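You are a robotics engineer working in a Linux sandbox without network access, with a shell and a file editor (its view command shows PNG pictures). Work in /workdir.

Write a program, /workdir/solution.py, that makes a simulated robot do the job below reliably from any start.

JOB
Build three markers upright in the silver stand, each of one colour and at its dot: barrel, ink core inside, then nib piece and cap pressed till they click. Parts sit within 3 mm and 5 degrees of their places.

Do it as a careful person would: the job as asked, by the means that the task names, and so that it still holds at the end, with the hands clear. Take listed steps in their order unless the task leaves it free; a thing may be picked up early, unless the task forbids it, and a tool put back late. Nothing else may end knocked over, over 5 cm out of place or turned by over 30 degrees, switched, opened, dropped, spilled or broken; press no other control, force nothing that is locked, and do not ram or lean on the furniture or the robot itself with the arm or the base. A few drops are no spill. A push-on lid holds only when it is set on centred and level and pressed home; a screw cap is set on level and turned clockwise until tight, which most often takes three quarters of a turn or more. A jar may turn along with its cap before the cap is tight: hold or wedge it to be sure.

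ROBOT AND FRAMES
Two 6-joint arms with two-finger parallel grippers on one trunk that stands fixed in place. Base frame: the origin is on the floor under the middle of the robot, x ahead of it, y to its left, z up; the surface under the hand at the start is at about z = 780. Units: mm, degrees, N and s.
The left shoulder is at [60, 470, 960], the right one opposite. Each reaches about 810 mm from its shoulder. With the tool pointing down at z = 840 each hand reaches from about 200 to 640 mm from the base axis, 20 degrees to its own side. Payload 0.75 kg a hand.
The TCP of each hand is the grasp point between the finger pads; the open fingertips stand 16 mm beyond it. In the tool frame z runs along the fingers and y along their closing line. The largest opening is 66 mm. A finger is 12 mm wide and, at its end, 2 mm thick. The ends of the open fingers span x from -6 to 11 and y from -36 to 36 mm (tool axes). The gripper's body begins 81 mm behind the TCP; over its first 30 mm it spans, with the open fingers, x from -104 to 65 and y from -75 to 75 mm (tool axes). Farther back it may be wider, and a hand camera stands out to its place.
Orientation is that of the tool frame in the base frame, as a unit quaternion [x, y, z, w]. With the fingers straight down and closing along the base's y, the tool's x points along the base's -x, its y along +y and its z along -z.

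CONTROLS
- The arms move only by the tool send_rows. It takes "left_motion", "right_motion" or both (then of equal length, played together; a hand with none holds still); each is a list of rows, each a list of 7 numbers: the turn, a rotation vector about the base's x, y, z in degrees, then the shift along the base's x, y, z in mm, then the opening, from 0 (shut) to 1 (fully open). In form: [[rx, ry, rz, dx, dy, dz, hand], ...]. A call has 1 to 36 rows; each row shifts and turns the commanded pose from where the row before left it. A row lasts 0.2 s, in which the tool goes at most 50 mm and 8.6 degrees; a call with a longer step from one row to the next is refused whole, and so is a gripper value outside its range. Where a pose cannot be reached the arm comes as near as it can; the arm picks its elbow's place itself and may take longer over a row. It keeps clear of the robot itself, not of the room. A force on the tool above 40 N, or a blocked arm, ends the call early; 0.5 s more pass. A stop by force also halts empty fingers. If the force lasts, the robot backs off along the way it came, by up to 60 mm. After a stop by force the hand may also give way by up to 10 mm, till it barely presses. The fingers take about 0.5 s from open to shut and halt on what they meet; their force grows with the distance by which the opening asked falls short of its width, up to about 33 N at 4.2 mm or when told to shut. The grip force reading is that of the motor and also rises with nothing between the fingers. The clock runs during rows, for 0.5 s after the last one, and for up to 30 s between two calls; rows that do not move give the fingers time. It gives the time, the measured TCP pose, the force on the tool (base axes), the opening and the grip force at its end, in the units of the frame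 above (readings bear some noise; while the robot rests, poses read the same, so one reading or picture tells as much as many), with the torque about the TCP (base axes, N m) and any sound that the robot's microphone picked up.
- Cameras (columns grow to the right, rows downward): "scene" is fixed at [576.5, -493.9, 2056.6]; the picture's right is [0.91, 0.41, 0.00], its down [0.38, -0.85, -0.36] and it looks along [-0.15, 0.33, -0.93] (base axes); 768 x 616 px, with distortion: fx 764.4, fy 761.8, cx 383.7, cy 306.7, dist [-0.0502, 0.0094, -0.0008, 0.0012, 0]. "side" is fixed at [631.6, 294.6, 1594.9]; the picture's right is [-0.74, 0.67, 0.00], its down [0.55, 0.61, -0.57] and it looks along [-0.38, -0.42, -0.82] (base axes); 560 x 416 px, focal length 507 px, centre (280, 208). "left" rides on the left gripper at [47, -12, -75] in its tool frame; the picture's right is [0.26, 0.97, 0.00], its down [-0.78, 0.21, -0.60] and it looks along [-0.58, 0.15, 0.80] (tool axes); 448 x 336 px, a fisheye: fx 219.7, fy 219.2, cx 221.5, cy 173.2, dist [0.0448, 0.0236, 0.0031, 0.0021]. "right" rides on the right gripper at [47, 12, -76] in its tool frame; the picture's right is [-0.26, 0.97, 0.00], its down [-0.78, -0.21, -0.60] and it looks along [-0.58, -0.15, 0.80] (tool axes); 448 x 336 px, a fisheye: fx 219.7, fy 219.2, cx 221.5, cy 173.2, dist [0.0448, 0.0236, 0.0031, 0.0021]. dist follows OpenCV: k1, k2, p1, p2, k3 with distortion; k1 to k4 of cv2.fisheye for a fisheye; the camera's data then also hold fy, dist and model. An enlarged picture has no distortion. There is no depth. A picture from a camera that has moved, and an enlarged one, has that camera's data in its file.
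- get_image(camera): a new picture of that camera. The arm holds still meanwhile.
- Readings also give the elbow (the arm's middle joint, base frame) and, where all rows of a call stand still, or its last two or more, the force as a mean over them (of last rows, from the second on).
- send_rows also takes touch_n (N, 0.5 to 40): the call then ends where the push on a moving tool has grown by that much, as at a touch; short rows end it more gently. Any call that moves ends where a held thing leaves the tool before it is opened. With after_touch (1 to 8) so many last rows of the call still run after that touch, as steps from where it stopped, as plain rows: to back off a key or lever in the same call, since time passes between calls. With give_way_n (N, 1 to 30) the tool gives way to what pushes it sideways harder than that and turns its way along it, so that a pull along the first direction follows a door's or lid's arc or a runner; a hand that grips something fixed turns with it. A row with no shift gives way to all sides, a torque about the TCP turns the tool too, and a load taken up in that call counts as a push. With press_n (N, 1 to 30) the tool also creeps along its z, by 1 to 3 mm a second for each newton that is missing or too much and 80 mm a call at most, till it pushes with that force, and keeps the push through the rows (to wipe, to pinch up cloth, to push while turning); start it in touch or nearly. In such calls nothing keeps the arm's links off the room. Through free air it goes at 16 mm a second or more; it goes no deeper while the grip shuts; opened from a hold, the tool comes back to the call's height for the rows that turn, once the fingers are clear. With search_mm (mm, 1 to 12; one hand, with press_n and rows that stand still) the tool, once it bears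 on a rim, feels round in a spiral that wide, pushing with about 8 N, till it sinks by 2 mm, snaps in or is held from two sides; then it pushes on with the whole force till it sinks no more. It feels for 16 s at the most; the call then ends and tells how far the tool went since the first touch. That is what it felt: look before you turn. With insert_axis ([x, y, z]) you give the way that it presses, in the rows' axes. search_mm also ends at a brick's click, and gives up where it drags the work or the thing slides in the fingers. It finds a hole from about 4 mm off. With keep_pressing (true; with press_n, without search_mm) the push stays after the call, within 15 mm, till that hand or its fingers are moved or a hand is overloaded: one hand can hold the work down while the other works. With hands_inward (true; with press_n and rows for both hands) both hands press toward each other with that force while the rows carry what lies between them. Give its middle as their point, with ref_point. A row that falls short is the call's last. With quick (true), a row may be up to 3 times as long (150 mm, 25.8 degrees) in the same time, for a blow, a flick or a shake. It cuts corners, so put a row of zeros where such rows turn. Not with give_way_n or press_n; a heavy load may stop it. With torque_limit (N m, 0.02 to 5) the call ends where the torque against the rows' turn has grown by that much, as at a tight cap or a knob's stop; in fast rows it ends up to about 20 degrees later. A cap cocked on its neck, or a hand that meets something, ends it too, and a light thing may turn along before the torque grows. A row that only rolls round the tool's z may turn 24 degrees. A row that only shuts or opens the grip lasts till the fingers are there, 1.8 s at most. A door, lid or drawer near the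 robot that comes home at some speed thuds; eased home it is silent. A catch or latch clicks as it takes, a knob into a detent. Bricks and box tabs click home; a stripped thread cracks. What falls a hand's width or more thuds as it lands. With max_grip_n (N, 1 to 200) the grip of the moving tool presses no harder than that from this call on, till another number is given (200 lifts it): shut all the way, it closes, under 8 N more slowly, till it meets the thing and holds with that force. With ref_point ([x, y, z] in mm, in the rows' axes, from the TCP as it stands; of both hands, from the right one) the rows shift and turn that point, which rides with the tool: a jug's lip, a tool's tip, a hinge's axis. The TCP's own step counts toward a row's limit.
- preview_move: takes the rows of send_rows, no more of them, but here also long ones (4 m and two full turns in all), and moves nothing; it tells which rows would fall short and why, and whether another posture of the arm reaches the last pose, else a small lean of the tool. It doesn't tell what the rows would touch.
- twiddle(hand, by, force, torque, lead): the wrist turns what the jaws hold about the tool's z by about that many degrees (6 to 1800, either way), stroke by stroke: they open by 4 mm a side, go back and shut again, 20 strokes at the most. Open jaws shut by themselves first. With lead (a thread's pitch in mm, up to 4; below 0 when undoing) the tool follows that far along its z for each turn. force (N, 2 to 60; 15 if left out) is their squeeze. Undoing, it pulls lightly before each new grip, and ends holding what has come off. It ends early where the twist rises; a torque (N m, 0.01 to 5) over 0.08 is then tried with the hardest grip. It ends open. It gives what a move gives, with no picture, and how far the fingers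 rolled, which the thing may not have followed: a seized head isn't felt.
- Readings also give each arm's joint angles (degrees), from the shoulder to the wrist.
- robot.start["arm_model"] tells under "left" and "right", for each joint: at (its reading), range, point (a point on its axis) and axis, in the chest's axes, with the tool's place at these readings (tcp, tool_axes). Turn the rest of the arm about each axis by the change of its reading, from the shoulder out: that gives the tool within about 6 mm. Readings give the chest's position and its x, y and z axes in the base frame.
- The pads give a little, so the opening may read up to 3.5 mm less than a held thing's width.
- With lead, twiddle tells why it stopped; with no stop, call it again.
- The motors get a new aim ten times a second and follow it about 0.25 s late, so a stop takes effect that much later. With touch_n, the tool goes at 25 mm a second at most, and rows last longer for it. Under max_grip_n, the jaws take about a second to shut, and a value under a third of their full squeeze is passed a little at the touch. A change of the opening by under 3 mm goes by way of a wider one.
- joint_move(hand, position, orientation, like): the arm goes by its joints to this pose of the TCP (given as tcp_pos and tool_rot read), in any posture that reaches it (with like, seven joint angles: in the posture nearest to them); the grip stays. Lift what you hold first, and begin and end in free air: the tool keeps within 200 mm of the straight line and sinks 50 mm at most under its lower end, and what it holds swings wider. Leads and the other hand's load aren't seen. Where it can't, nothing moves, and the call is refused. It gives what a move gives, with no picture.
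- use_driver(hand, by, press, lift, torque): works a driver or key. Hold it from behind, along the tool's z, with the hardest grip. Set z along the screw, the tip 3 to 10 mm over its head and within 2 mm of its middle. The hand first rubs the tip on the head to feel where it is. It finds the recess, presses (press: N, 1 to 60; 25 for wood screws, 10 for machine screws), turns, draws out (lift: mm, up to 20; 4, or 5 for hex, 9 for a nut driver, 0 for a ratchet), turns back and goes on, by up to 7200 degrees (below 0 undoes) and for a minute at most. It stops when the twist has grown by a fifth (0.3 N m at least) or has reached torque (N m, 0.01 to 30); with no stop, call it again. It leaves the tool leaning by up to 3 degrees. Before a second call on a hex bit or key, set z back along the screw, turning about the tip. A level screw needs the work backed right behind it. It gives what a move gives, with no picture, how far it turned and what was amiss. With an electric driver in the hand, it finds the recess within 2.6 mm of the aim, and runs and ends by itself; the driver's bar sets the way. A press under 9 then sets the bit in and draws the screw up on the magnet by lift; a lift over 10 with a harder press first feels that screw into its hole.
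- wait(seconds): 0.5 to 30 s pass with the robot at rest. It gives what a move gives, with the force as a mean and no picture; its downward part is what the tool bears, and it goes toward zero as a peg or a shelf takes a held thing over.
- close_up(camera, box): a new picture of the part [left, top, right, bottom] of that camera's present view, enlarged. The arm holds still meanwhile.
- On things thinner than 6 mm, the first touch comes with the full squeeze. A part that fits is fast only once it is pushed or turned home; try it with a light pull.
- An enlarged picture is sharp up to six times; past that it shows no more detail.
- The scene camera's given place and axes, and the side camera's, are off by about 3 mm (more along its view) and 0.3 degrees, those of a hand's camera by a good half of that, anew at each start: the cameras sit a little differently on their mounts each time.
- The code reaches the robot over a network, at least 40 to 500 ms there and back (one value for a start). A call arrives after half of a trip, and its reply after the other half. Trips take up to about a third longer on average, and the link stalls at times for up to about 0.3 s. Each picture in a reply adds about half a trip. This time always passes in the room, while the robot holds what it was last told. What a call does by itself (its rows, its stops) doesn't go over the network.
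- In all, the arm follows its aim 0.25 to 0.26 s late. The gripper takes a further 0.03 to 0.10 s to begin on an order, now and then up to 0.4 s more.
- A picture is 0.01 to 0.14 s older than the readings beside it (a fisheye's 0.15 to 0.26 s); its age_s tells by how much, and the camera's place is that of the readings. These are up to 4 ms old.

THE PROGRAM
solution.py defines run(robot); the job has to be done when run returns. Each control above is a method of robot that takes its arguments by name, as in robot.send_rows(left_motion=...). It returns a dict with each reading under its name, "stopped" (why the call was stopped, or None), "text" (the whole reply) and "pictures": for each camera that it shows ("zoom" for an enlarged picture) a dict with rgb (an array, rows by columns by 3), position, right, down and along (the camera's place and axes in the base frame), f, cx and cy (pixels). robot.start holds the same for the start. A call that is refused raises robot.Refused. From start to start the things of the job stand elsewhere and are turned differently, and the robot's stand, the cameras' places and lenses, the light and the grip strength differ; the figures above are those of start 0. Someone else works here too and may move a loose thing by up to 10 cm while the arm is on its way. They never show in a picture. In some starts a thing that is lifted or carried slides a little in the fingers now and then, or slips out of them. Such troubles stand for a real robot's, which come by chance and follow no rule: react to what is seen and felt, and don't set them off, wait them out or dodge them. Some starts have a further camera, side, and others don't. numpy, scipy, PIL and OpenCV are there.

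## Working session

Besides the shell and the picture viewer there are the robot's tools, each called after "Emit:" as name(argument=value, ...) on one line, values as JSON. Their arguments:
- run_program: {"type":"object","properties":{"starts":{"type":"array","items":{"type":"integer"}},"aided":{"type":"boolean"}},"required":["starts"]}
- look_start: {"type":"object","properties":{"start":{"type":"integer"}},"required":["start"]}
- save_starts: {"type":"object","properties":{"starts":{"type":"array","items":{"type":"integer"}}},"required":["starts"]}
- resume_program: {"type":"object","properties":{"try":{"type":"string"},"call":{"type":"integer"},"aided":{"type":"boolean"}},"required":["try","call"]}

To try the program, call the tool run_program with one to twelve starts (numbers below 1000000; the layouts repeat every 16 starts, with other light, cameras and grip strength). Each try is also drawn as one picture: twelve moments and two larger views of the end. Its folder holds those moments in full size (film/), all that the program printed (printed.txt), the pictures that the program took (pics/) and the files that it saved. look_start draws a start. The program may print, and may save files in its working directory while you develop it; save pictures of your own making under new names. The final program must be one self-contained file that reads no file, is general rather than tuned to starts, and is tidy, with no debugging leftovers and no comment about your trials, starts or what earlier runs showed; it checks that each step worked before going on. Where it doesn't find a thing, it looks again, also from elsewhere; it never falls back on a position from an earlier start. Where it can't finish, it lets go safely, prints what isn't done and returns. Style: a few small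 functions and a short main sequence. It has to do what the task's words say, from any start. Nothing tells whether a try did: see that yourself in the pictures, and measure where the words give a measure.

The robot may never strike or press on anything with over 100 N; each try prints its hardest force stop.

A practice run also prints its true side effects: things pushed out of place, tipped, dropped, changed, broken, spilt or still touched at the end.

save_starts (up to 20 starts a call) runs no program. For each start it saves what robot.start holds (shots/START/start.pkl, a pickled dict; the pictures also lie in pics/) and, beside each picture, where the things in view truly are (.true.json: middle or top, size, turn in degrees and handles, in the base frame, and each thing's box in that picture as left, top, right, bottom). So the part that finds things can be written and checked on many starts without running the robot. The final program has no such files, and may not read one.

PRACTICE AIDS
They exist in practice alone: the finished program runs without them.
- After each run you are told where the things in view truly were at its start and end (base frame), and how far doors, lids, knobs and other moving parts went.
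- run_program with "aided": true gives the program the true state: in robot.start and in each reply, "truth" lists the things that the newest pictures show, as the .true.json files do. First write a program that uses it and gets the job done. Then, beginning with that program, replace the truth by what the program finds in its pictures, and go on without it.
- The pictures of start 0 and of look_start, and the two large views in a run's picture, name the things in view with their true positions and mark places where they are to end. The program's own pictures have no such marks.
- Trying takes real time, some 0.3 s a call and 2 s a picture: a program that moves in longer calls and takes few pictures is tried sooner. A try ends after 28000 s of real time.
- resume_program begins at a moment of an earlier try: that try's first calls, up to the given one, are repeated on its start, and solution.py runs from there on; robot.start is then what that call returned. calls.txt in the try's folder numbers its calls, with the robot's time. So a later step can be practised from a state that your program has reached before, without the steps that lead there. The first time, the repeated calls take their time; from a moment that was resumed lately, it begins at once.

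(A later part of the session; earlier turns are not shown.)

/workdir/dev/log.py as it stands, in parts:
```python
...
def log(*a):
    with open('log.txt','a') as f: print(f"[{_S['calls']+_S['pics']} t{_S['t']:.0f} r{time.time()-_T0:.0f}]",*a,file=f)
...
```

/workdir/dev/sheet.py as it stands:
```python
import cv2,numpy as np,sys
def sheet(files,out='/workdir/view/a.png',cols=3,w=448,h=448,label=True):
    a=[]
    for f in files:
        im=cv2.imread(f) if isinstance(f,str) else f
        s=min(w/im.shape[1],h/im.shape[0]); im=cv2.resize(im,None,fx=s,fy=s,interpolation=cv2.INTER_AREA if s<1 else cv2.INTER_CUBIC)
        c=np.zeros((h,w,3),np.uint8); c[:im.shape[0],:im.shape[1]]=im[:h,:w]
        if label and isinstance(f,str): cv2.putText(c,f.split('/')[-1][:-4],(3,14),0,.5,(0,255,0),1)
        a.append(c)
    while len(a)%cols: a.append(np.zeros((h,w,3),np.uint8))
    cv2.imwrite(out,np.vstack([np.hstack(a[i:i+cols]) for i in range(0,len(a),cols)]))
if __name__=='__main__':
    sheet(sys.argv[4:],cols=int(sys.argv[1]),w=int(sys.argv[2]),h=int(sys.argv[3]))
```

```bash
cd /workdir && W=175 ./lg 040_start212 | awk '/PICK.*blue barrel/{c++} c==1' | grep -E 'fit|own|line_up|lower|watcher' | cut -d' ' -f4- | head -32; echo; W=175 ./lg 040_start210 | awk '/PICK.*blue barrel/{c++} c==1' | grep -E 'fit|own|line_up|lower|watcher' | cut -d' ' -f4- | head -14
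```

```text
fit 024 pick .93 blue barrel foot [507.85 74. 792.38] lean [-.02 .06] moved [-3.57 -1.34 3.12] TRUE [505.0, 68.0, 841.0] tilt 0
line_up 1 calls; off [-.48 -.64 6.65] q [53.54 38.25 82.05 -61.49 45.77 97.02]
lower 1 calls; left .0 at [506.99 74.12 872.06] push .8
watcher [397.25 -378.32 939.39] sight [.29 .88 -.38] own [.59 -.22 -.78] holder q [59.79 50.15 49.23 -35.19 40.23 51.81]
fit 025 m1 .78 blue dot foot [451.05 -96.42 795.99] lean [0. 0.] moved [-.01 -0. .03] 
fit 025 m1 .98 blue barrel foot [475.22 -101.33 848.55] lean [.47 .99] moved [-.09 -.62 .42] TRUE [474.0, -107.0, 900.0] tilt 1
own sees [-.29 1.3 -1.04] watcher shift [-.26 -.84 -2.12] score .98 in-hand change [-4.07 -.58 -.32] twist [.61 -.43 -.79]
line_up 3 calls; off [.41 -1.39 8.62] q [59.81 50.8 50.98 -37.3 39.07 54.2]
lower 1 calls; left 8.9 at [476.4 -98.42 826.84] push 5.4
fit 026 m1 .78 blue dot foot [451.28 -96.4 796.13] lean [0. 0.] moved [-.02 .03 .04] 
fit 026 m1 .95 blue barrel foot [473.13 -95.09 841.86] lean [.31 -1.67] moved [-.36 1.14 -.19] TRUE [472.0, -104.0, 893.0] tilt 1
own sees [-.06 1.29 -.91] watcher shift [.41 -.91 -1.89] score .95 in-hand change [4.31 1.74 -.29] twist [-.62 1.12 .82]
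line_up 2 calls; off [.65 -1.41 5.87] q [59.57 50.38 52.23 -38.58 37.12 56.62]
lower 1 calls; left 5.2 at [475.5 -96.93 823.35] push 3.6
fit 027 m1 .78 blue dot foot [451.01 -95.88 795.6] lean [0. 0.] moved [-.03 .05 -.01] 
fit 027 m1 .95 blue barrel foot [475. -98.05 843.36] lean [.13 -.08] moved [-.46 -.13 -.11] TRUE [474.0, -105.0, 895.0] tilt 0
own sees [-.3 1.79 -1.39] watcher shift [-.1 -.92 -2.21] score .95 in-hand change [.29 -.34 -.2] twist [.04 -.04 -.06]
line_up 2 calls; off [1.21 -1.62 9.47] q [59.7 50.4 51.66 -38.7 37.79 55.91]
lower 1 calls; left 6.4 at [476.56 -95.99 823.96] push 5.2
fit 028 m1 .79 blue dot foot [451.38 -96.02 795.88] lean [0. 0.] moved [-.02 .04 .01] 
fit 028 m1 .96 blue barrel foot [475.91 -97.91 842.07] lean [.03 -.44] moved [-.79 .04 .22] TRUE [474.0, -105.0, 893.0] tilt 0
own sees [.06 1.65 -1.12] watcher shift [.34 -.87 -1.84] score .96 in-hand change [-.35 .64 .1] twist [-.08 .14 .11]
line_up 2 calls; off [1.11 -.96 7.14] q [59.87 50.49 52.04 -39.78 37.67 57.13]
lower 1 calls; left 6.3 at [476.48 -96.14 824.22] push 3.5
fit 029 m1 .78 blue dot foot [450.81 -96.3 795.84] lean [0. 0.] moved [-.01 .01 .06] 
fit 029 m1 .97 blue barrel foot [472.84 -96.55 843.42] lean [.11 -.31] moved [-.75 .02 -.18] TRUE [472.0, -104.0, 895.0] tilt 0
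own sees [-.52 1.4 -1.22] watcher shift [-.21 -.85 -2.11] score .97 in-hand change [.54 -.35 -.42] twist [-.08 -.12 .1]
line_up 3 calls; off [.72 -1.09 9.59] q [59.87 50.45 51.55 -38.81 37.79 54.82]
lower 1 calls; left 6.2 at [475.5 -96.02 824.04] push 4.0
fit 030 m1 .79 blue dot foot [450.41 -96.76 795.96] lean [0. 0.] moved [-.02 .02 .04] 
fit 030 m1 .96 blue barrel foot [475.28 -97.73 845.49] lean [.4 .06] moved [-.83 .17 .13] TRUE [474.0, -105.0, 897.0] tilt 0
own sees [-.92 .93 -1.08] watcher shift [-.33 -.88 -2.25] score .96 in-hand change [-1.02 -.28 -.52] twist [.07 .09 -.09]

fit 022 pick .94 blue barrel foot [459.64 21.86 790.74] lean [.05 -.3] moved [-.27 -.19 -.1] TRUE [455.0, 18.0, 841.0] tilt 0
line_up 3 calls; off [.45 -.15 8.74] q [51.48 40.08 67.46 -.88 41.09 5.82]
lower 1 calls; left .9 at [460.05 21.2 871.53] push 1.0
watcher [146.48 -66.78 937.4] sight [.9 -.23 -.37] own [.15 .43 -.89] holder q [32.45 14.31 100.5 29.8 46.49 -61.11]
fit 023 m1 .87 blue dot foot [403.16 -150.84 797.51] lean [0. 0.] moved [-.02 -.02 .04] 
fit 023 m1 .56 blue barrel foot [424.06 -156.75 852.48] lean [.71 -.08] moved [-.94 -.48 -.68] TRUE [422.0, -155.0, 899.0] tilt 0
own sees [.56 1.26 .47] watcher shift [-4.94 -4.96 -8.05] score .56 in-hand change [3.19 1.85 -7.89] twist [-.74 .4 .41]
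line_up 2 calls; off [1.36 1.06 8.3] q [33.17 16.7 100.92 30.8 43.2 -62.99]
lower 1 calls; left 9.5 at [428.14 -149.56 828.99] push 9.7
fit 024 m1 .86 blue dot foot [403.35 -150.93 797.53] lean [0. 0.] moved [-.02 -.03 .02] 
fit 024 m1 .61 blue barrel foot [429.52 -152.68 845.85] lean [-.88 .94] moved [.44 -.51 -1.06] TRUE [426.0, -150.0, 892.0] tilt 1
own sees [.75 1.17 .51] watcher shift [-5.01 -5.2 -8.05] score .61 in-hand change [.91 -1.5 .71] twist [.6 .8 -.36]
line_up 3 calls; off [1.56 1.23 8.25] q [32.44 16.59 101.28 33.23 43.88 -67.11]
lower 1 calls; left 8.4 at [428.84 -149.53 827.92] push 9.6
```

```bash
cd /workdir && ./lg 040_start210 'm1 .*barrel' | cut -d' ' -f4-8 | head -5 | tr '\n' ';'; python3 dev/sheet.py 1 1100 550 runs/040_start212/o027_m1.jpg runs/040_start210/o023_m1.jpg
```

```text
fit 015 m1 .93 red;fit 016 m1 .87 red;fit 017 m1 .93 red;fit 018 m1 .93 red;fit 019 m1 .93 red;
```

View /workdir/view/a.png

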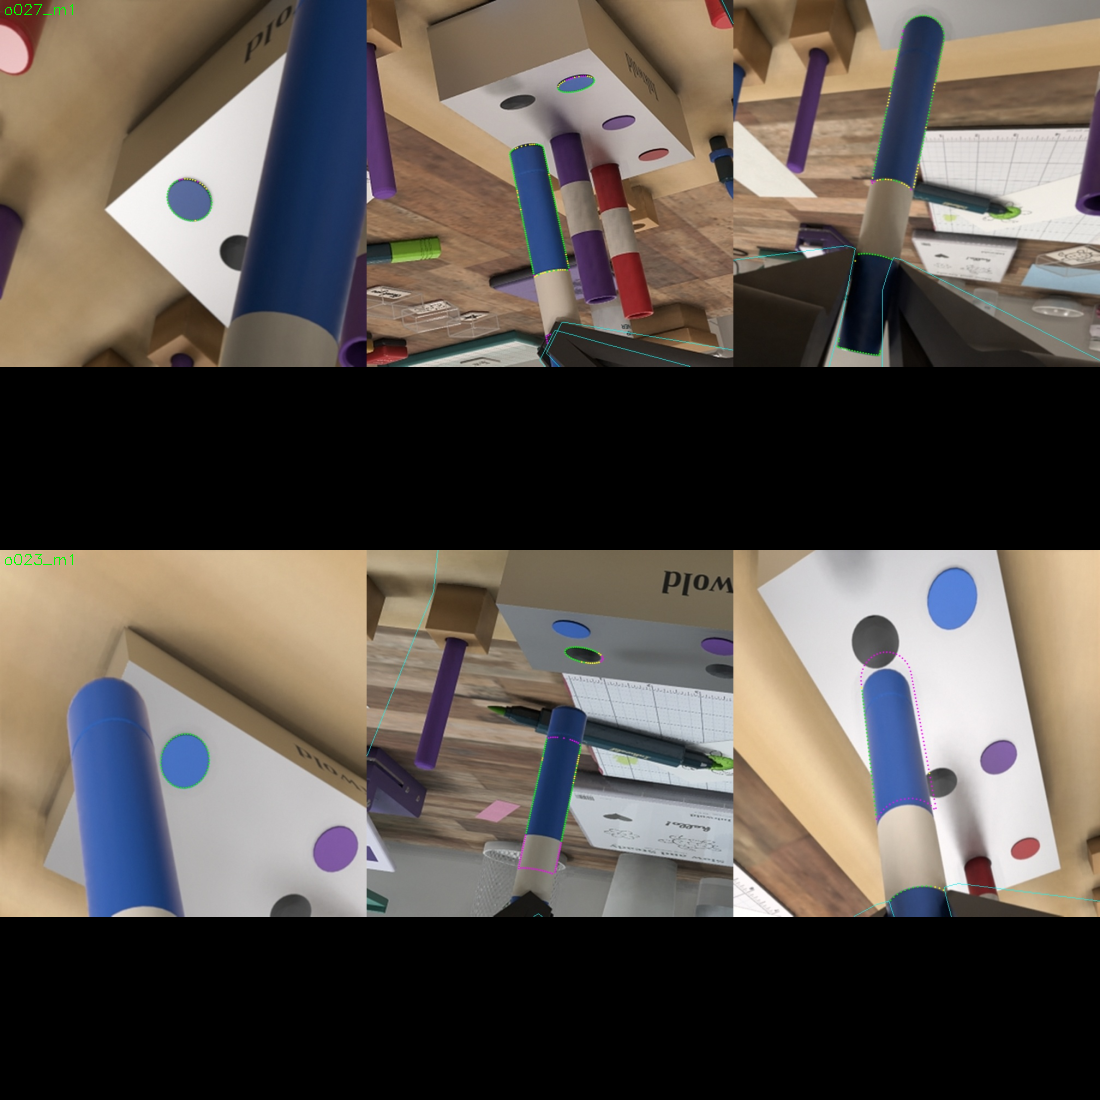

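```bash
cd /workdir && W=150 ./lg 040_start210 | awk '/PICK.*red barrel/{c++} /DONE/{if(c)exit} c==1' | grep -E 'fit.*m[01]|line_up|lower|watcher [[]' | cut -d' ' -f4- | sed 's/moved [[][^]]*]//; s/ q [[].*//' | tail -n +3; python3 dev/sheet.py 1 1100 367 runs/040_start210/o015_m1.jpg runs/040_start210/o017_m1.jpg runs/040_start212/o015_m1.jpg
```

```text
lower 1 calls; left 1.0 at [456.52 73.84 872.01] push 1.6
watcher [216.13 -306.74 929.54] sight [.6 .7 -.37] own [.36 -.3 -.88] holder
fit 015 m1 .84 red dot foot [403.43 -41.46 797.21] lean [0. 0.]  
fit 015 m1 .93 red barrel foot [426.5 -42.69 844.49] lean [.04 .54]  TRUE [423.0, -45.0, 895.0] tilt 0
line_up 2 calls; off [1.22 -1.59 9.4]
lower 1 calls; left 4.2 at [427.51 -42.11 823.41] push 5.0
fit 016 m1 .83 red dot foot [403.51 -41.89 797.37] lean [0. 0.]  
fit 016 m1 .87 red barrel foot [426.38 -42.88 844.74] lean [.24 -.65]  TRUE [422.0, -46.0, 896.0] tilt 1
line_up 3 calls; off [.29 -1.37 7.48]
lower 1 calls; left 3.8 at [426.68 -41.93 823.14] push 3.2
fit 017 m1 .83 red dot foot [403.6 -41.73 797.16] lean [0. 0.]  
fit 017 m1 .93 red barrel foot [426.36 -42.4 846.68] lean [.04 -.01]  TRUE [422.0, -45.0, 897.0] tilt 0
line_up 3 calls; off [.7 -1.56 8.33]
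lower 1 calls; left 4.5 at [427.63 -41.36 823.7] push 4.1
fit 018 m1 .84 red dot foot [403.22 -41.94 797.23] lean [0. 0.]  
fit 018 m1 .93 red barrel foot [427.22 -42.19 844.64] lean [-.2 .06]  TRUE [423.0, -45.0, 895.0] tilt 0
line_up 4 calls; off [.81 -1.32 8.79]
lower 1 calls; left 5.0 at [427.61 -42.9 824.22] push 1.8
fit 019 m1 .83 red dot foot [403.53 -41.45 797.14] lean [0. 0.]  
fit 019 m1 .93 red barrel foot [423.73 -40.8 844.42] lean [.18 -.33]  TRUE [420.0, -44.0, 895.0] tilt 1
line_up 11 calls; off [.55 -1.2 7.47]
lower 1 calls; left 2.0 at [426.48 -41.35 821.12] push 2.6
fit 020 m0 .94 red barrel foot [426.82 -41.57 821.1] lean [.79 -.44]  TRUE [424.0, -45.0, 871.0] tilt 1
```

View /workdir/view/a.png

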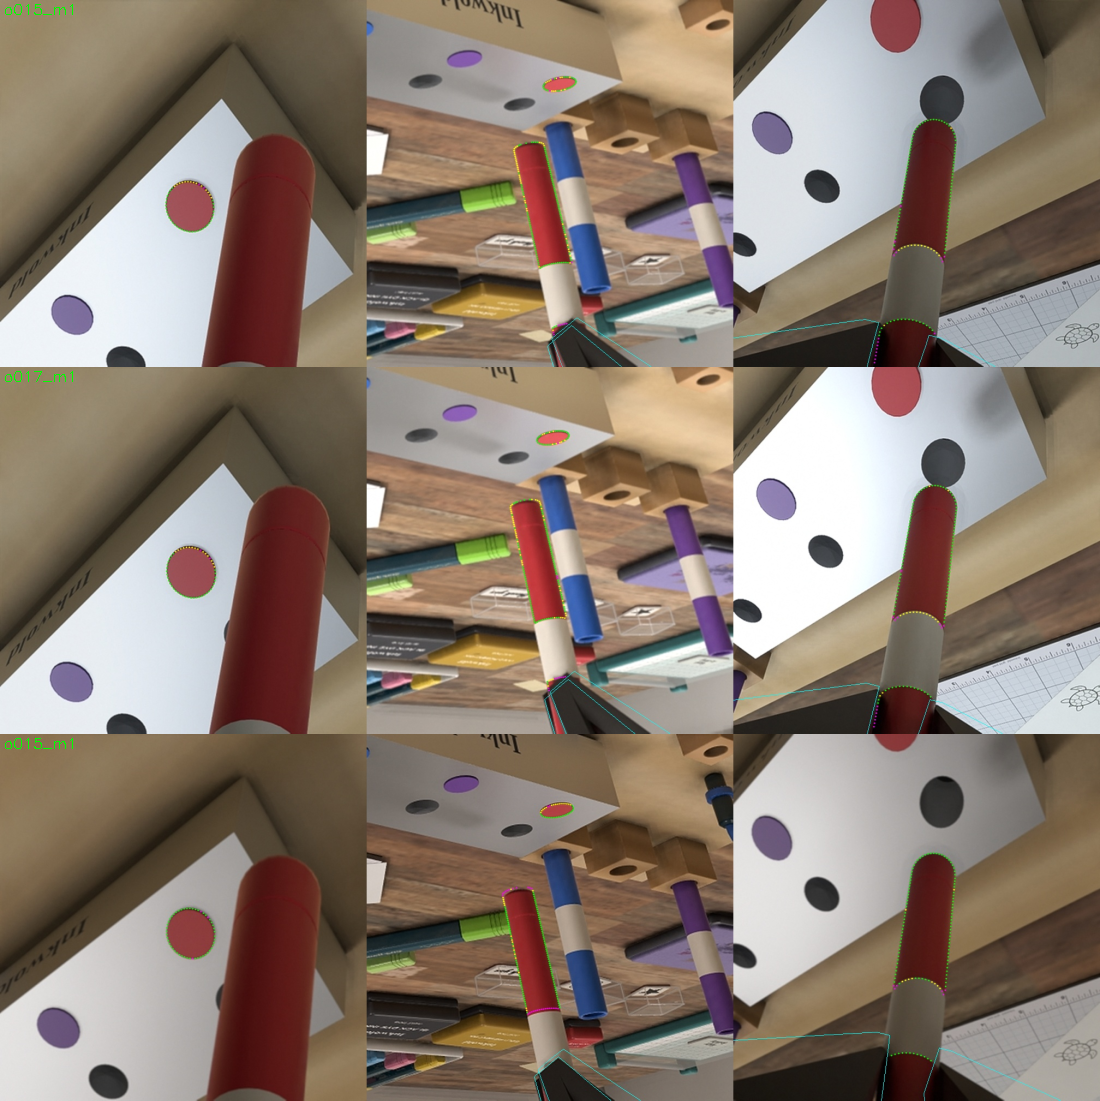

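```bash
cd /workdir && W=190 ./lg 040_start209 | awk '/PICK.*red cap/{c++} /DONE/{if(c){print;exit}} c==1' | cut -d' ' -f4- | sed 's/moved [[][^]]*]//; s/ aim-q.*//' | tail -n +4 | head -64
```

```text
lower 1 calls; left .3 at [337.54 -258.2 807.02] push 1.8
picked right p [337.87 -259.95 840.91] q [45.74 12.77 120.93 -19.73 47.01 99.13]
watcher [349.03 97.45 979.53] sight [.54 -.75 -.38] own [.42 .22 -.88] holder q [42.07 31.92 61.59 1.17 71.08 1.8]
fit 057 m1 .89 red marker foot [469.64 -98.2 796.55] lean [.36 .09]  TRUE [473.0, -95.0, 847.0] tilt 0
fit 057 m1 .99 red cap foot [471.44 -95.72 939.7] lean [-1.76 -1.41]  TRUE [474.0, -93.0, 958.0] tilt 1
own sees [-.66 -.87 -.58] watcher shift [-1.43 -.49 -1.12] score .99 in-hand change [-3.05 .21 -2.] twist [.28 -3.07 -.08]
line_up 2 calls; off [-.23 .09 10.89] q [41.78 33.96 60.66 1.69 72.48 1.91]
lower 1 calls; left -2.2 at [469.18 -98.53 906.36] push -1.4
fit 058 m0 .97 red cap foot [468.4 -99.58 903.69] lean [3.1 1.67]  TRUE [472.0, -96.0, 921.0] tilt 6
check score .97 in-hand change [1.7 -.35 2.41] twist [-.28 1.14 .07]
entered [470.38 -98.02 913.55]
step [471.75 -97.19 904.77] lean [-.23 -.18] force [1.1 1.2 2.6]
step [471.34 -97.38 903.61] lean [-.05 -.19] force [-.7 -1.1 9.4]
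! send_rows heard: snap
step [470.53 -97.59 902.83] lean [.03 -.03] force [2.5 .3 13.7]
! send_rows heard: pop
step [470.24 -98.21 905.36] lean [.19 .15] force [-4.4 -2.7 -.8]
press 3 calls; clicked 0 off [-.14 -.2 4.81] push -.8
step [470.41 -97.24 903.04] lean [.28 .07] force [-3.9 -4.1 5.5]
step [472.44 -95.37 902.35] lean [-.25 -.4] force [4.7 3.4 15.8]
step [471.05 -97.46 902.32] lean [-.03 -.05] force [5. 3.5 18.9]
step [469.99 -98.38 902.22] lean [-.08 -.02] force [4.6 4.7 23.]
step [468.78 -98.88 902.06] lean [.18 .15] force [.9 -.6 22.1]
step [468.17 -99.85 901.69] lean [.4 .32] force [-1.2 -1.9 23.7]
step [468.22 -99.95 900.9] lean [.42 .27] force [-3.8 -3.5 26.7]
step [468.79 -99.45 899.48] lean [.26 .12] force [-1. -1.8 29.1]
step [468.84 -98.67 904.76] lean [.36 .07] force [.8 .9 0.]
press 9 calls; clicked 0 off [-1.53 -.65 4.21] push .0
seated False off [-1.53 -.65 -8.79] push .0
fit 059 m1 .48 red marker foot [472.18 -97.13 795.65] lean [-1.14 -.55]  TRUE [473.0, -95.0, 847.0] tilt 0
fit 059 m1 .90 red cap foot [472.44 -96.83 942.76] lean [-1.61 -1.61]  TRUE [475.0, -94.0, 961.0] tilt 1
own sees [-.69 -.91 -.54] watcher shift [-1.17 -1.7 1.93] score .90 in-hand change [-.34 -.46 .1] twist [-.2 -2.84 .03]
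line_up 3 calls; off [.13 .72 8.22] q [42.07 37.05 55.61 1.18 77.52 2.71]
lower 1 calls; left .5 at [469.56 -97.99 908.16] push .3
fit 060 m0 .92 red cap foot [469.29 -97.99 907.95] lean [1.83 1.22]  TRUE [473.0, -94.0, 926.0] tilt 3
check score .92 in-hand change [.24 .17 .18] twist [-.2 .43 .03]
entered [469.85 -98.24 912.63]
step [470.73 -97.98 901.91] lean [-.24 -.09] force [1. 1.2 -.2]
step [469.92 -98.23 900.26] lean [.15 .14] force [-2.6 -2.4 5.5]
step [470.34 -97.78 899.82] lean [-.08 -.13] force [5.1 3.6 15.7]
step [468.86 -99.1 899.76] lean [.25 .07] force [-2.9 -2.9 13.8]
step [469.38 -98.28 899.44] lean [.04 -.12] force [4.4 3.5 21.3]
step [469.4 -99.32 899.37] lean [-.01 .09] force [-.4 -.5 23.6]
step [468.93 -99.32 898.47] lean [.11 .08] force [3.6 3.3 28.5]
step [468.99 -98.75 899.82] lean [-.18 -.17] force [3.8 3.4 3.5]
press 7 calls; clicked 0 off [-.86 -.51 .2] push 3.5
step [468.46 -99.25 899.66] lean [.02 -.03] force [-5.8 -5.3 3.3]
step [468.92 -98.9 899.35] lean [.07 .04] force [-3.6 -2. 8.7]
step [469.09 -98.9 899.11] lean [.24 .28] force [-3.8 -3. 12.7]
step [469.54 -98.55 898.99] lean [.17 .24] force [-3.9 -3.4 15.4]
step [470.54 -97.92 898.64] lean [-.09 -.02] force [1.1 1.8 22.6]
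step [469.4 -97.84 898.46] lean [.17 -0.] force [.6 1.7 27.7]
step [468.03 -99.5 895.25] lean [.51 .28] force [.4 -.1 28.]
step [467.9 -99.91 894.05] lean [.55 .32] force [.9 .8 28.9]
step [468.13 -100.19 895.24] lean [.48 .29] force [-1.6 -.2 -.2]
press 9 calls; clicked 0 off [-1.72 -1.95 -4.38] push -.2
seated False off [-1.72 -1.95 -17.38] push -.2
fit 061 m1 .44 red marker foot [471.42 -97.18 797.36] lean [-.57 -.5]  TRUE [473.0, -95.0, 847.0] tilt 0
fit 061 m1 .86 red cap foot [471.67 -95.59 949.58] lean [-5.99 -3.88]  TRUE [473.0, -93.0, 966.0] tilt 2
own sees [-.34 -.86 -.33] watcher shift [-.64 -2.03 3.43] score .86 in-hand change [-2.48 -.61 -6.38] twist [.78 -7.31 -.14]
line_up 2 calls; off [.7 .96 10.18] q [41.61 45.12 41.29 2.41 90.67 1.91]
lower 1 calls; left .9 at [470.29 -97.13 910.27] push .5
fit 062 m0 .88 red cap foot [469.33 -97.16 910.28] lean [3.87 1.76]  TRUE [474.0, -93.0, 927.0] tilt 7
check score .88 in-hand change [.76 .59 -.01] twist [-1.03 2.47 .07]
```

```bash
cd /workdir && W=190 ./lg 040_start209 | awk '/PICK.*red cap/{c++} /DONE/{if(c){print;exit}} c==1' | cut -d' ' -f4- | sed 's/moved [[][^]]*]//; s/ aim-q.*//' | tail -n +68 | grep -E '!|press|fit|DONE' ; python3 dev/sheet.py 2 672 336 runs/040_start209/o057_m1.jpg runs/040_start209/o059_m1.jpg runs/040_start209/o060_m0.jpg runs/040_start209/o061_m1.jpg runs/040_start209/o063_m1.jpg runs/040_start209/o065_ok.jpg
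```

```text
press 7 calls; clicked 0 off [-1.05 -.68 -1.24] push -2.8
! send_rows heard: snap
! send_rows heard: pop
press 10 calls; clicked 0 off [.31 .77 -5.83] push -.9
fit 063 m1 .41 red marker foot [474.77 -96.23 798.12] lean [-3.37 -1.56]  TRUE [473.0, -95.0, 847.0] tilt 0
fit 063 m1 .50 red cap foot [470.78 -95.26 956.95] lean [1.26 -.38]  TRUE [473.0, -92.0, 976.0] tilt 2
fit 064 m0 .50 red cap foot [467.41 -100.95 909.22] lean [-1.35 -.4]  TRUE [470.0, -98.0, 927.0] tilt 1
! send_rows heard: snap
press 4 calls; clicked 1 off [-.82 -1.08 -1.25] push -2.1
DONE red cap TRUE [473.0, -95.0, 919.0] tilt 0
```

View /workdir/view/a.png

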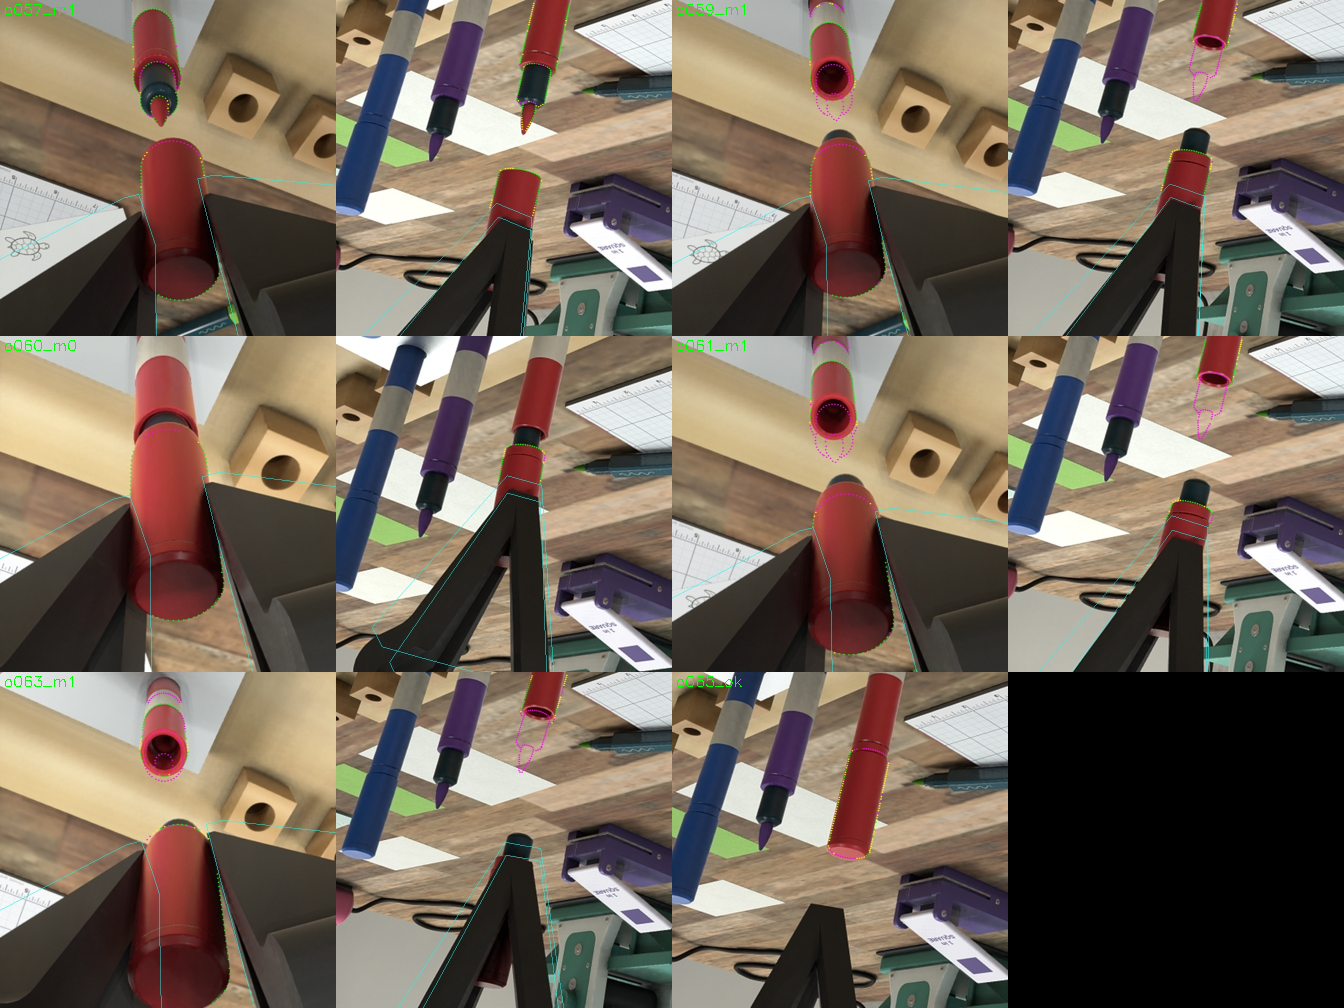

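```bash
cd /workdir && cat > dev/pops.py <<'EOF'
import sys,glob,re,numpy as np
np.set_printoptions(precision=1,suppress=True,linewidth=200)
for d in sorted(sum((glob.glob(f'/workdir/runs/{r}*') for r in sys.argv[2:]),[])):
    steps=[];ev=[]
    for l in open(d+'/log.txt'):
        if 'PICK' in l: kind=re.search(r'(\w+) foot',l)[1]; tilt=re.search(r'grasp tilt (-?\d+)',l)[1]
        if 'entered' in l: steps=[];ev=[]
        if 'heard' in l: ev.append((l.split('heard:')[1].strip(),len(steps)))
        if ' step ' in l: steps.append([np.array(x.split(),float) for x in re.findall(r'\[([-\d. ]+)\]',l)])
        if '  press ' in l and kind==sys.argv[1] and ev:
            a,b=steps[-2],steps[-1]
            print(d[-8:].replace('start',''),'g'+tilt,'POP' if any('pop' in e[0] for e in ev) else '',[(e[0],e[1]-len(steps)) for e in ev if 'pop' in e[0]] or '','F',a[2],'->',b[2],'move',b[0]-a[0],'lean',b[1]-a[1]); ev=[]
EOF
python3 dev/pops.py cap 034 037 038 039 040 | sed 's/  */ /g; s/\[ /[/g; s/ \]/]/g'
```

```text
Traceback (most recent call last):
  File "/workdir/dev/pops.py", line 11, in <module>
    a,b=steps[-2],steps[-1]
        ~~~~~^^^^
IndexError: list index out of range
```

```bash
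cd /workdir && python3 dev/pops.py cap 037 038 039 040 | sed 's/  */ /g; s/\[ /[/g; s/ \]/]/g'; grep -n -B6 -A4 pop runs/034_start11/log.txt | sed 's/  */ /g' | cut -c1-170;  grep -B5 -A5 pop runs/040_start209/log.txt | tail -11 | sed 's/  */ /g' | cut -c1-170
```

```text
_15 g7 F [-0.8 0. 13.] -> [3.7 4. 0.8] move [0.5 -0.3 1.3] lean [-0.1 0.]
_15 g15 F [2.8 2.5 14.9] -> [0.3 0.3 0.1] move [0.2 0.1 1.1] lean [0. -0.1]
_12 g38 F [-0.7 -1.9 13.9] -> [3.9 2.4 0.5] move [0.2 0.2 0.2] lean [-0. 0.]
_12 g38 F [-3.8 3.4 11.6] -> [-2.9 2.9 -1.6] move [0.1 -0.3 0.9] lean [0. 0.1]
_12 g-75 F [1.2 0.1 11.5] -> [3.7 1.3 0.4] move [0.2 -0.1 0.] lean [0.1 -0.1]
8_3 g38 F [0. -0.6 12.4] -> [-1.3 -0.5 -0.6] move [0.1 -0.1 0.5] lean [-0. 0.1]
8_3 g23 F [1.5 0.2 14.3] -> [-0.6 -2.2 -1.7] move [0.3 -0.4 0.8] lean [-0.1 0.1]
8_3 g83 F [0.6 5.8 10.2] -> [0.4 2.7 0.3] move [-0.1 -0.2 0.6] lean [-0.2 -0.]
107 g7 F [2.1 2.8 12.] -> [-3.2 -3. -1.2] move [-0.3 -0.2 0.4] lean [0.1 0.1]
107 g53 F [1. 2.5 10.] -> [1. 3.3 2.4] move [0.1 0.2 0.2] lean [-0.2 0.1]
107 g68 F [-1.2 -2.5 8.5] -> [-0.3 0.8 0.1] move [0.6 0.6 0.8] lean [-0.4 -0.2]
110 g30 F [0.3 0. 11.2] -> [-3.5 2.8 -2.4] move [0.7 -0.5 1.2] lean [-0.1 0.1]
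110 g23 F [-1. -0.5 8.4] -> [-3.2 -2.4 -1.5] move [1. -0.6 0.4] lean [-0.2 0.1]
110 g38 F [-0.5 1.1 14.9] -> [1.7 -3. 0.] move [0.2 -0.4 0.8] lean [-0.1 0.1]
120 g23 F [-4.2 3.2 11.4] -> [-4.3 4.6 -1.9] move [0.1 -0.2 0.9] lean [0. -0.]
120 g38 F [3.6 3.4 9.9] -> [7.5 6.4 3.] move [0.2 0.3 0.2] lean [-0.3 -0.4]
120 g53 F [3.4 5.6 8.] -> [5.7 7.9 3.] move [-0.2 -0.5 0.4] lean [-0.2 -0.4]
208 g0 F [-2.5 -1.8 13.] -> [-5.9 -2.7 -2.3] move [0.7 0.7 2.5] lean [-0.1 -0.1]
208 g7 F [1.3 1.3 12.4] -> [-4.2 -2.1 -2.7] move [-0.1 -0.2 0.5] lean [0.1 0.1]
208 g15 F [2.7 2.9 10.3] -> [-3.9 -2.8 -2.8] move [0.4 0.3 1.3] lean [0. -0.2]
209 g0 F [-2. -1.3 12.4] -> [3. 2.1 0.2] move [1. 0.8 0.5] lean [-0.2 -0.2]
209 g15 POP [('pop', -1)] F [2.5 0.3 13.7] -> [-4.4 -2.7 -0.8] move [-0.3 -0.6 2.5] lean [0.2 0.2]
209 g15 POP [('pop', -1)] F [2.6 1.5 29.9] -> [-4.5 -5.5 -0.9] move [1.7 2.2 6.1] lean [-0.4 -0.3]
209 g15 F [-2.4 -2.3 6.9] -> [-4.7 -2.4 -2.1] move [0.1 0.2 0.9] lean [-0. -0.]
209 g7 F [2. 1.2 12.3] -> [-3.8 -3.3 -2.5] move [-0. -0.9 1.6] lean [0.1 0.3]
210 g0 F [-3.1 -3.4 7.2] -> [2.8 2.6 4.8] move [1. 0.3 0.2] lean [-0.2 -0.1]
210 g7 F [-0.5 0.4 13.5] -> [2.2 1. 1.] move [-0.4 0.6 0.8] lean [-0.1 0.]
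210 g15 F [-1. -1.5 14.1] -> [-1.2 -0.9 -1.2] move [0.1 0.5 0.6] lean [-0. -0.1]
212 g15 F [-0.2 -0.7 11.5] -> [0.4 -0.5 -0.5] move [-0. -0.3 1.2] lean [0. 0.1]
212 g23 F [-0.8 -1.6 13.4] -> [-3.9 -4.1 -2.] move [0.6 0. 1.] lean [-0. -0.1]
212 g38 F [-1.4 1.7 10.] -> [-2.2 2.7 -1.5] move [-0.2 -0.2 0.7] lean [0.1 -0.]
213 g23 F [0.7 -2.3 14.3] -> [-0.8 0.6 -2.6] move [0.4 0.1 0.6] lean [-0.1 -0.]
213 g15 F [0.8 -0.3 12.9] -> [2.1 1.8 0.] move [0.1 -0.1 1.] lean [0.1 -0.]
213 g23 F [1.3 1.9 12.6] -> [-3.5 -5.6 -2.3] move [1.3 1.3 4.7] lean [-0.2 -0.2]
223 g7 F [1.1 1.1 13.8] -> [1.1 -0.3 1.6] move [0.4 -0.1 0.7] lean [-0.1 -0.1]
223 g15 F [-3.3 -4.2 8.9] -> [-1. -1.1 0.2] move [0.4 1. 0.8] lean [-0.1 -0.2]
223 g23 F [-0.5 -1.8 9.7] -> [6.3 5.6 4.2] move [0.5 0.6 0.6] lean [-0.3 -0.3]
266-[377 t949 r1267] lower 1 calls; left -1.8 at [ 425.32 -205.04 906.67] push 0.3
267-[379 t949 r1270] fit 070 m0 0.87 blue marker foot [ 427.02 -207.73 796.45] lean [-0.41 0.23] moved [ 1.33 -1.34 -0.52] TRUE [423.0, -204.0, 847.0] tilt 1
268-[379 t949 r1270] fit 070 m0 0.95 blue cap foot [ 426.08 -206.81 906.91] lean [ 1.68 -1.44] moved [ 0.75 -1.77 0.24] TRUE [423.0, -204.0, 924.0] tilt 4
269-[379 t949 r1270] own sees [ 0.63 -0.7 0.53] watcher shift [-1.7 -0.38 -0.03] in-hand change [ 0.55 0.81 -1.67] twist [-0.08 0.61 0.14]
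270-[379 t949 r1270] entered [ 426.17 -207.26 913.44]
271-[382 t954 r1279] ! send_rows heard: snap
272:[383 t956 r1283] ! send_rows heard: pop
273-[383 t956 r1283] press 3 calls; clicked True off [0.46 2.6 0.64] push 3.2
274-[383 t956 r1283] seated True off [ 0.46 2.6 -12.36] push 3.2
275-[385 t960 r1288] DONE blue cap TRUE [423.0, -205.0, 919.0] tilt 0
276-[386 t960 r1290] fit 071 ok 0.95 blue cap foot [ 428.05 -206.81 901. ] lean [0. 0.] moved [0.7 0.16 3. ] TRUE [423.0, -205.0, 919.0] tilt 0
[406 t962 r1544] step [469.29 -99.35 898.46] lean [0.19 0.19] force [-5.7 -5.3 21.1] aim-q [ 0.32 1.83 2.34 -0.39 -1.07 0.1 ]
[407 t963 r1546] step [469.57 -99.47 898.37] lean [0.25 0.29] force [-7.7 -6.7 23.9] aim-q [ 0.34 2.21 2.81 -0.35 -1.39 0.13]
[408 t964 r1549] step [469.36 -99.65 894.01] lean [0.27 0.42] force [-0.9 -1. 27. ] aim-q [ 0.32 2.58 2.48 -0.25 -0.94 0.08]
[409 t966 r1552] ! send_rows heard: snap
[409 t966 r1552] step [468.83 -99.67 889.43] lean [0.37 0.48] force [ 2.6 1.5 29.9] aim-q [ 0.29 2.94 2.14 -0.21 -0.52 0.05]
[410 t968 r1555] ! send_rows heard: pop
[410 t968 r1555] step [470.57 -97.43 895.51] lean [-0.07 0.13] force [-4.5 -5.5 -0.9] aim-q [ 0.27 -2.54 2.15 -0.37 -1.51 0.07]
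[410 t968 r1555] press 10 calls; clicked 0 off [ 0.31 0.77 -5.83] push -0.9
[410 t968 r1555] seated False off [ 0.31 0.77 -18.83] push -0.9
[414 t975 r1571] fit 063 m1 0.41 red marker foot [474.77 -96.23 798.12] lean [-3.37 -1.56] moved [0.76 0.55 2.11] TRUE [473.0, -95.0, 847.0] tilt 0
[414 t975 r1571] fit 063 m1 0.50 red cap foot [470.78 -95.26 956.95] lean [ 1.26 -0.38] moved [-0.55 0.09 1.47] TRUE [473.0, -92.0, 976.0] tilt 2
```

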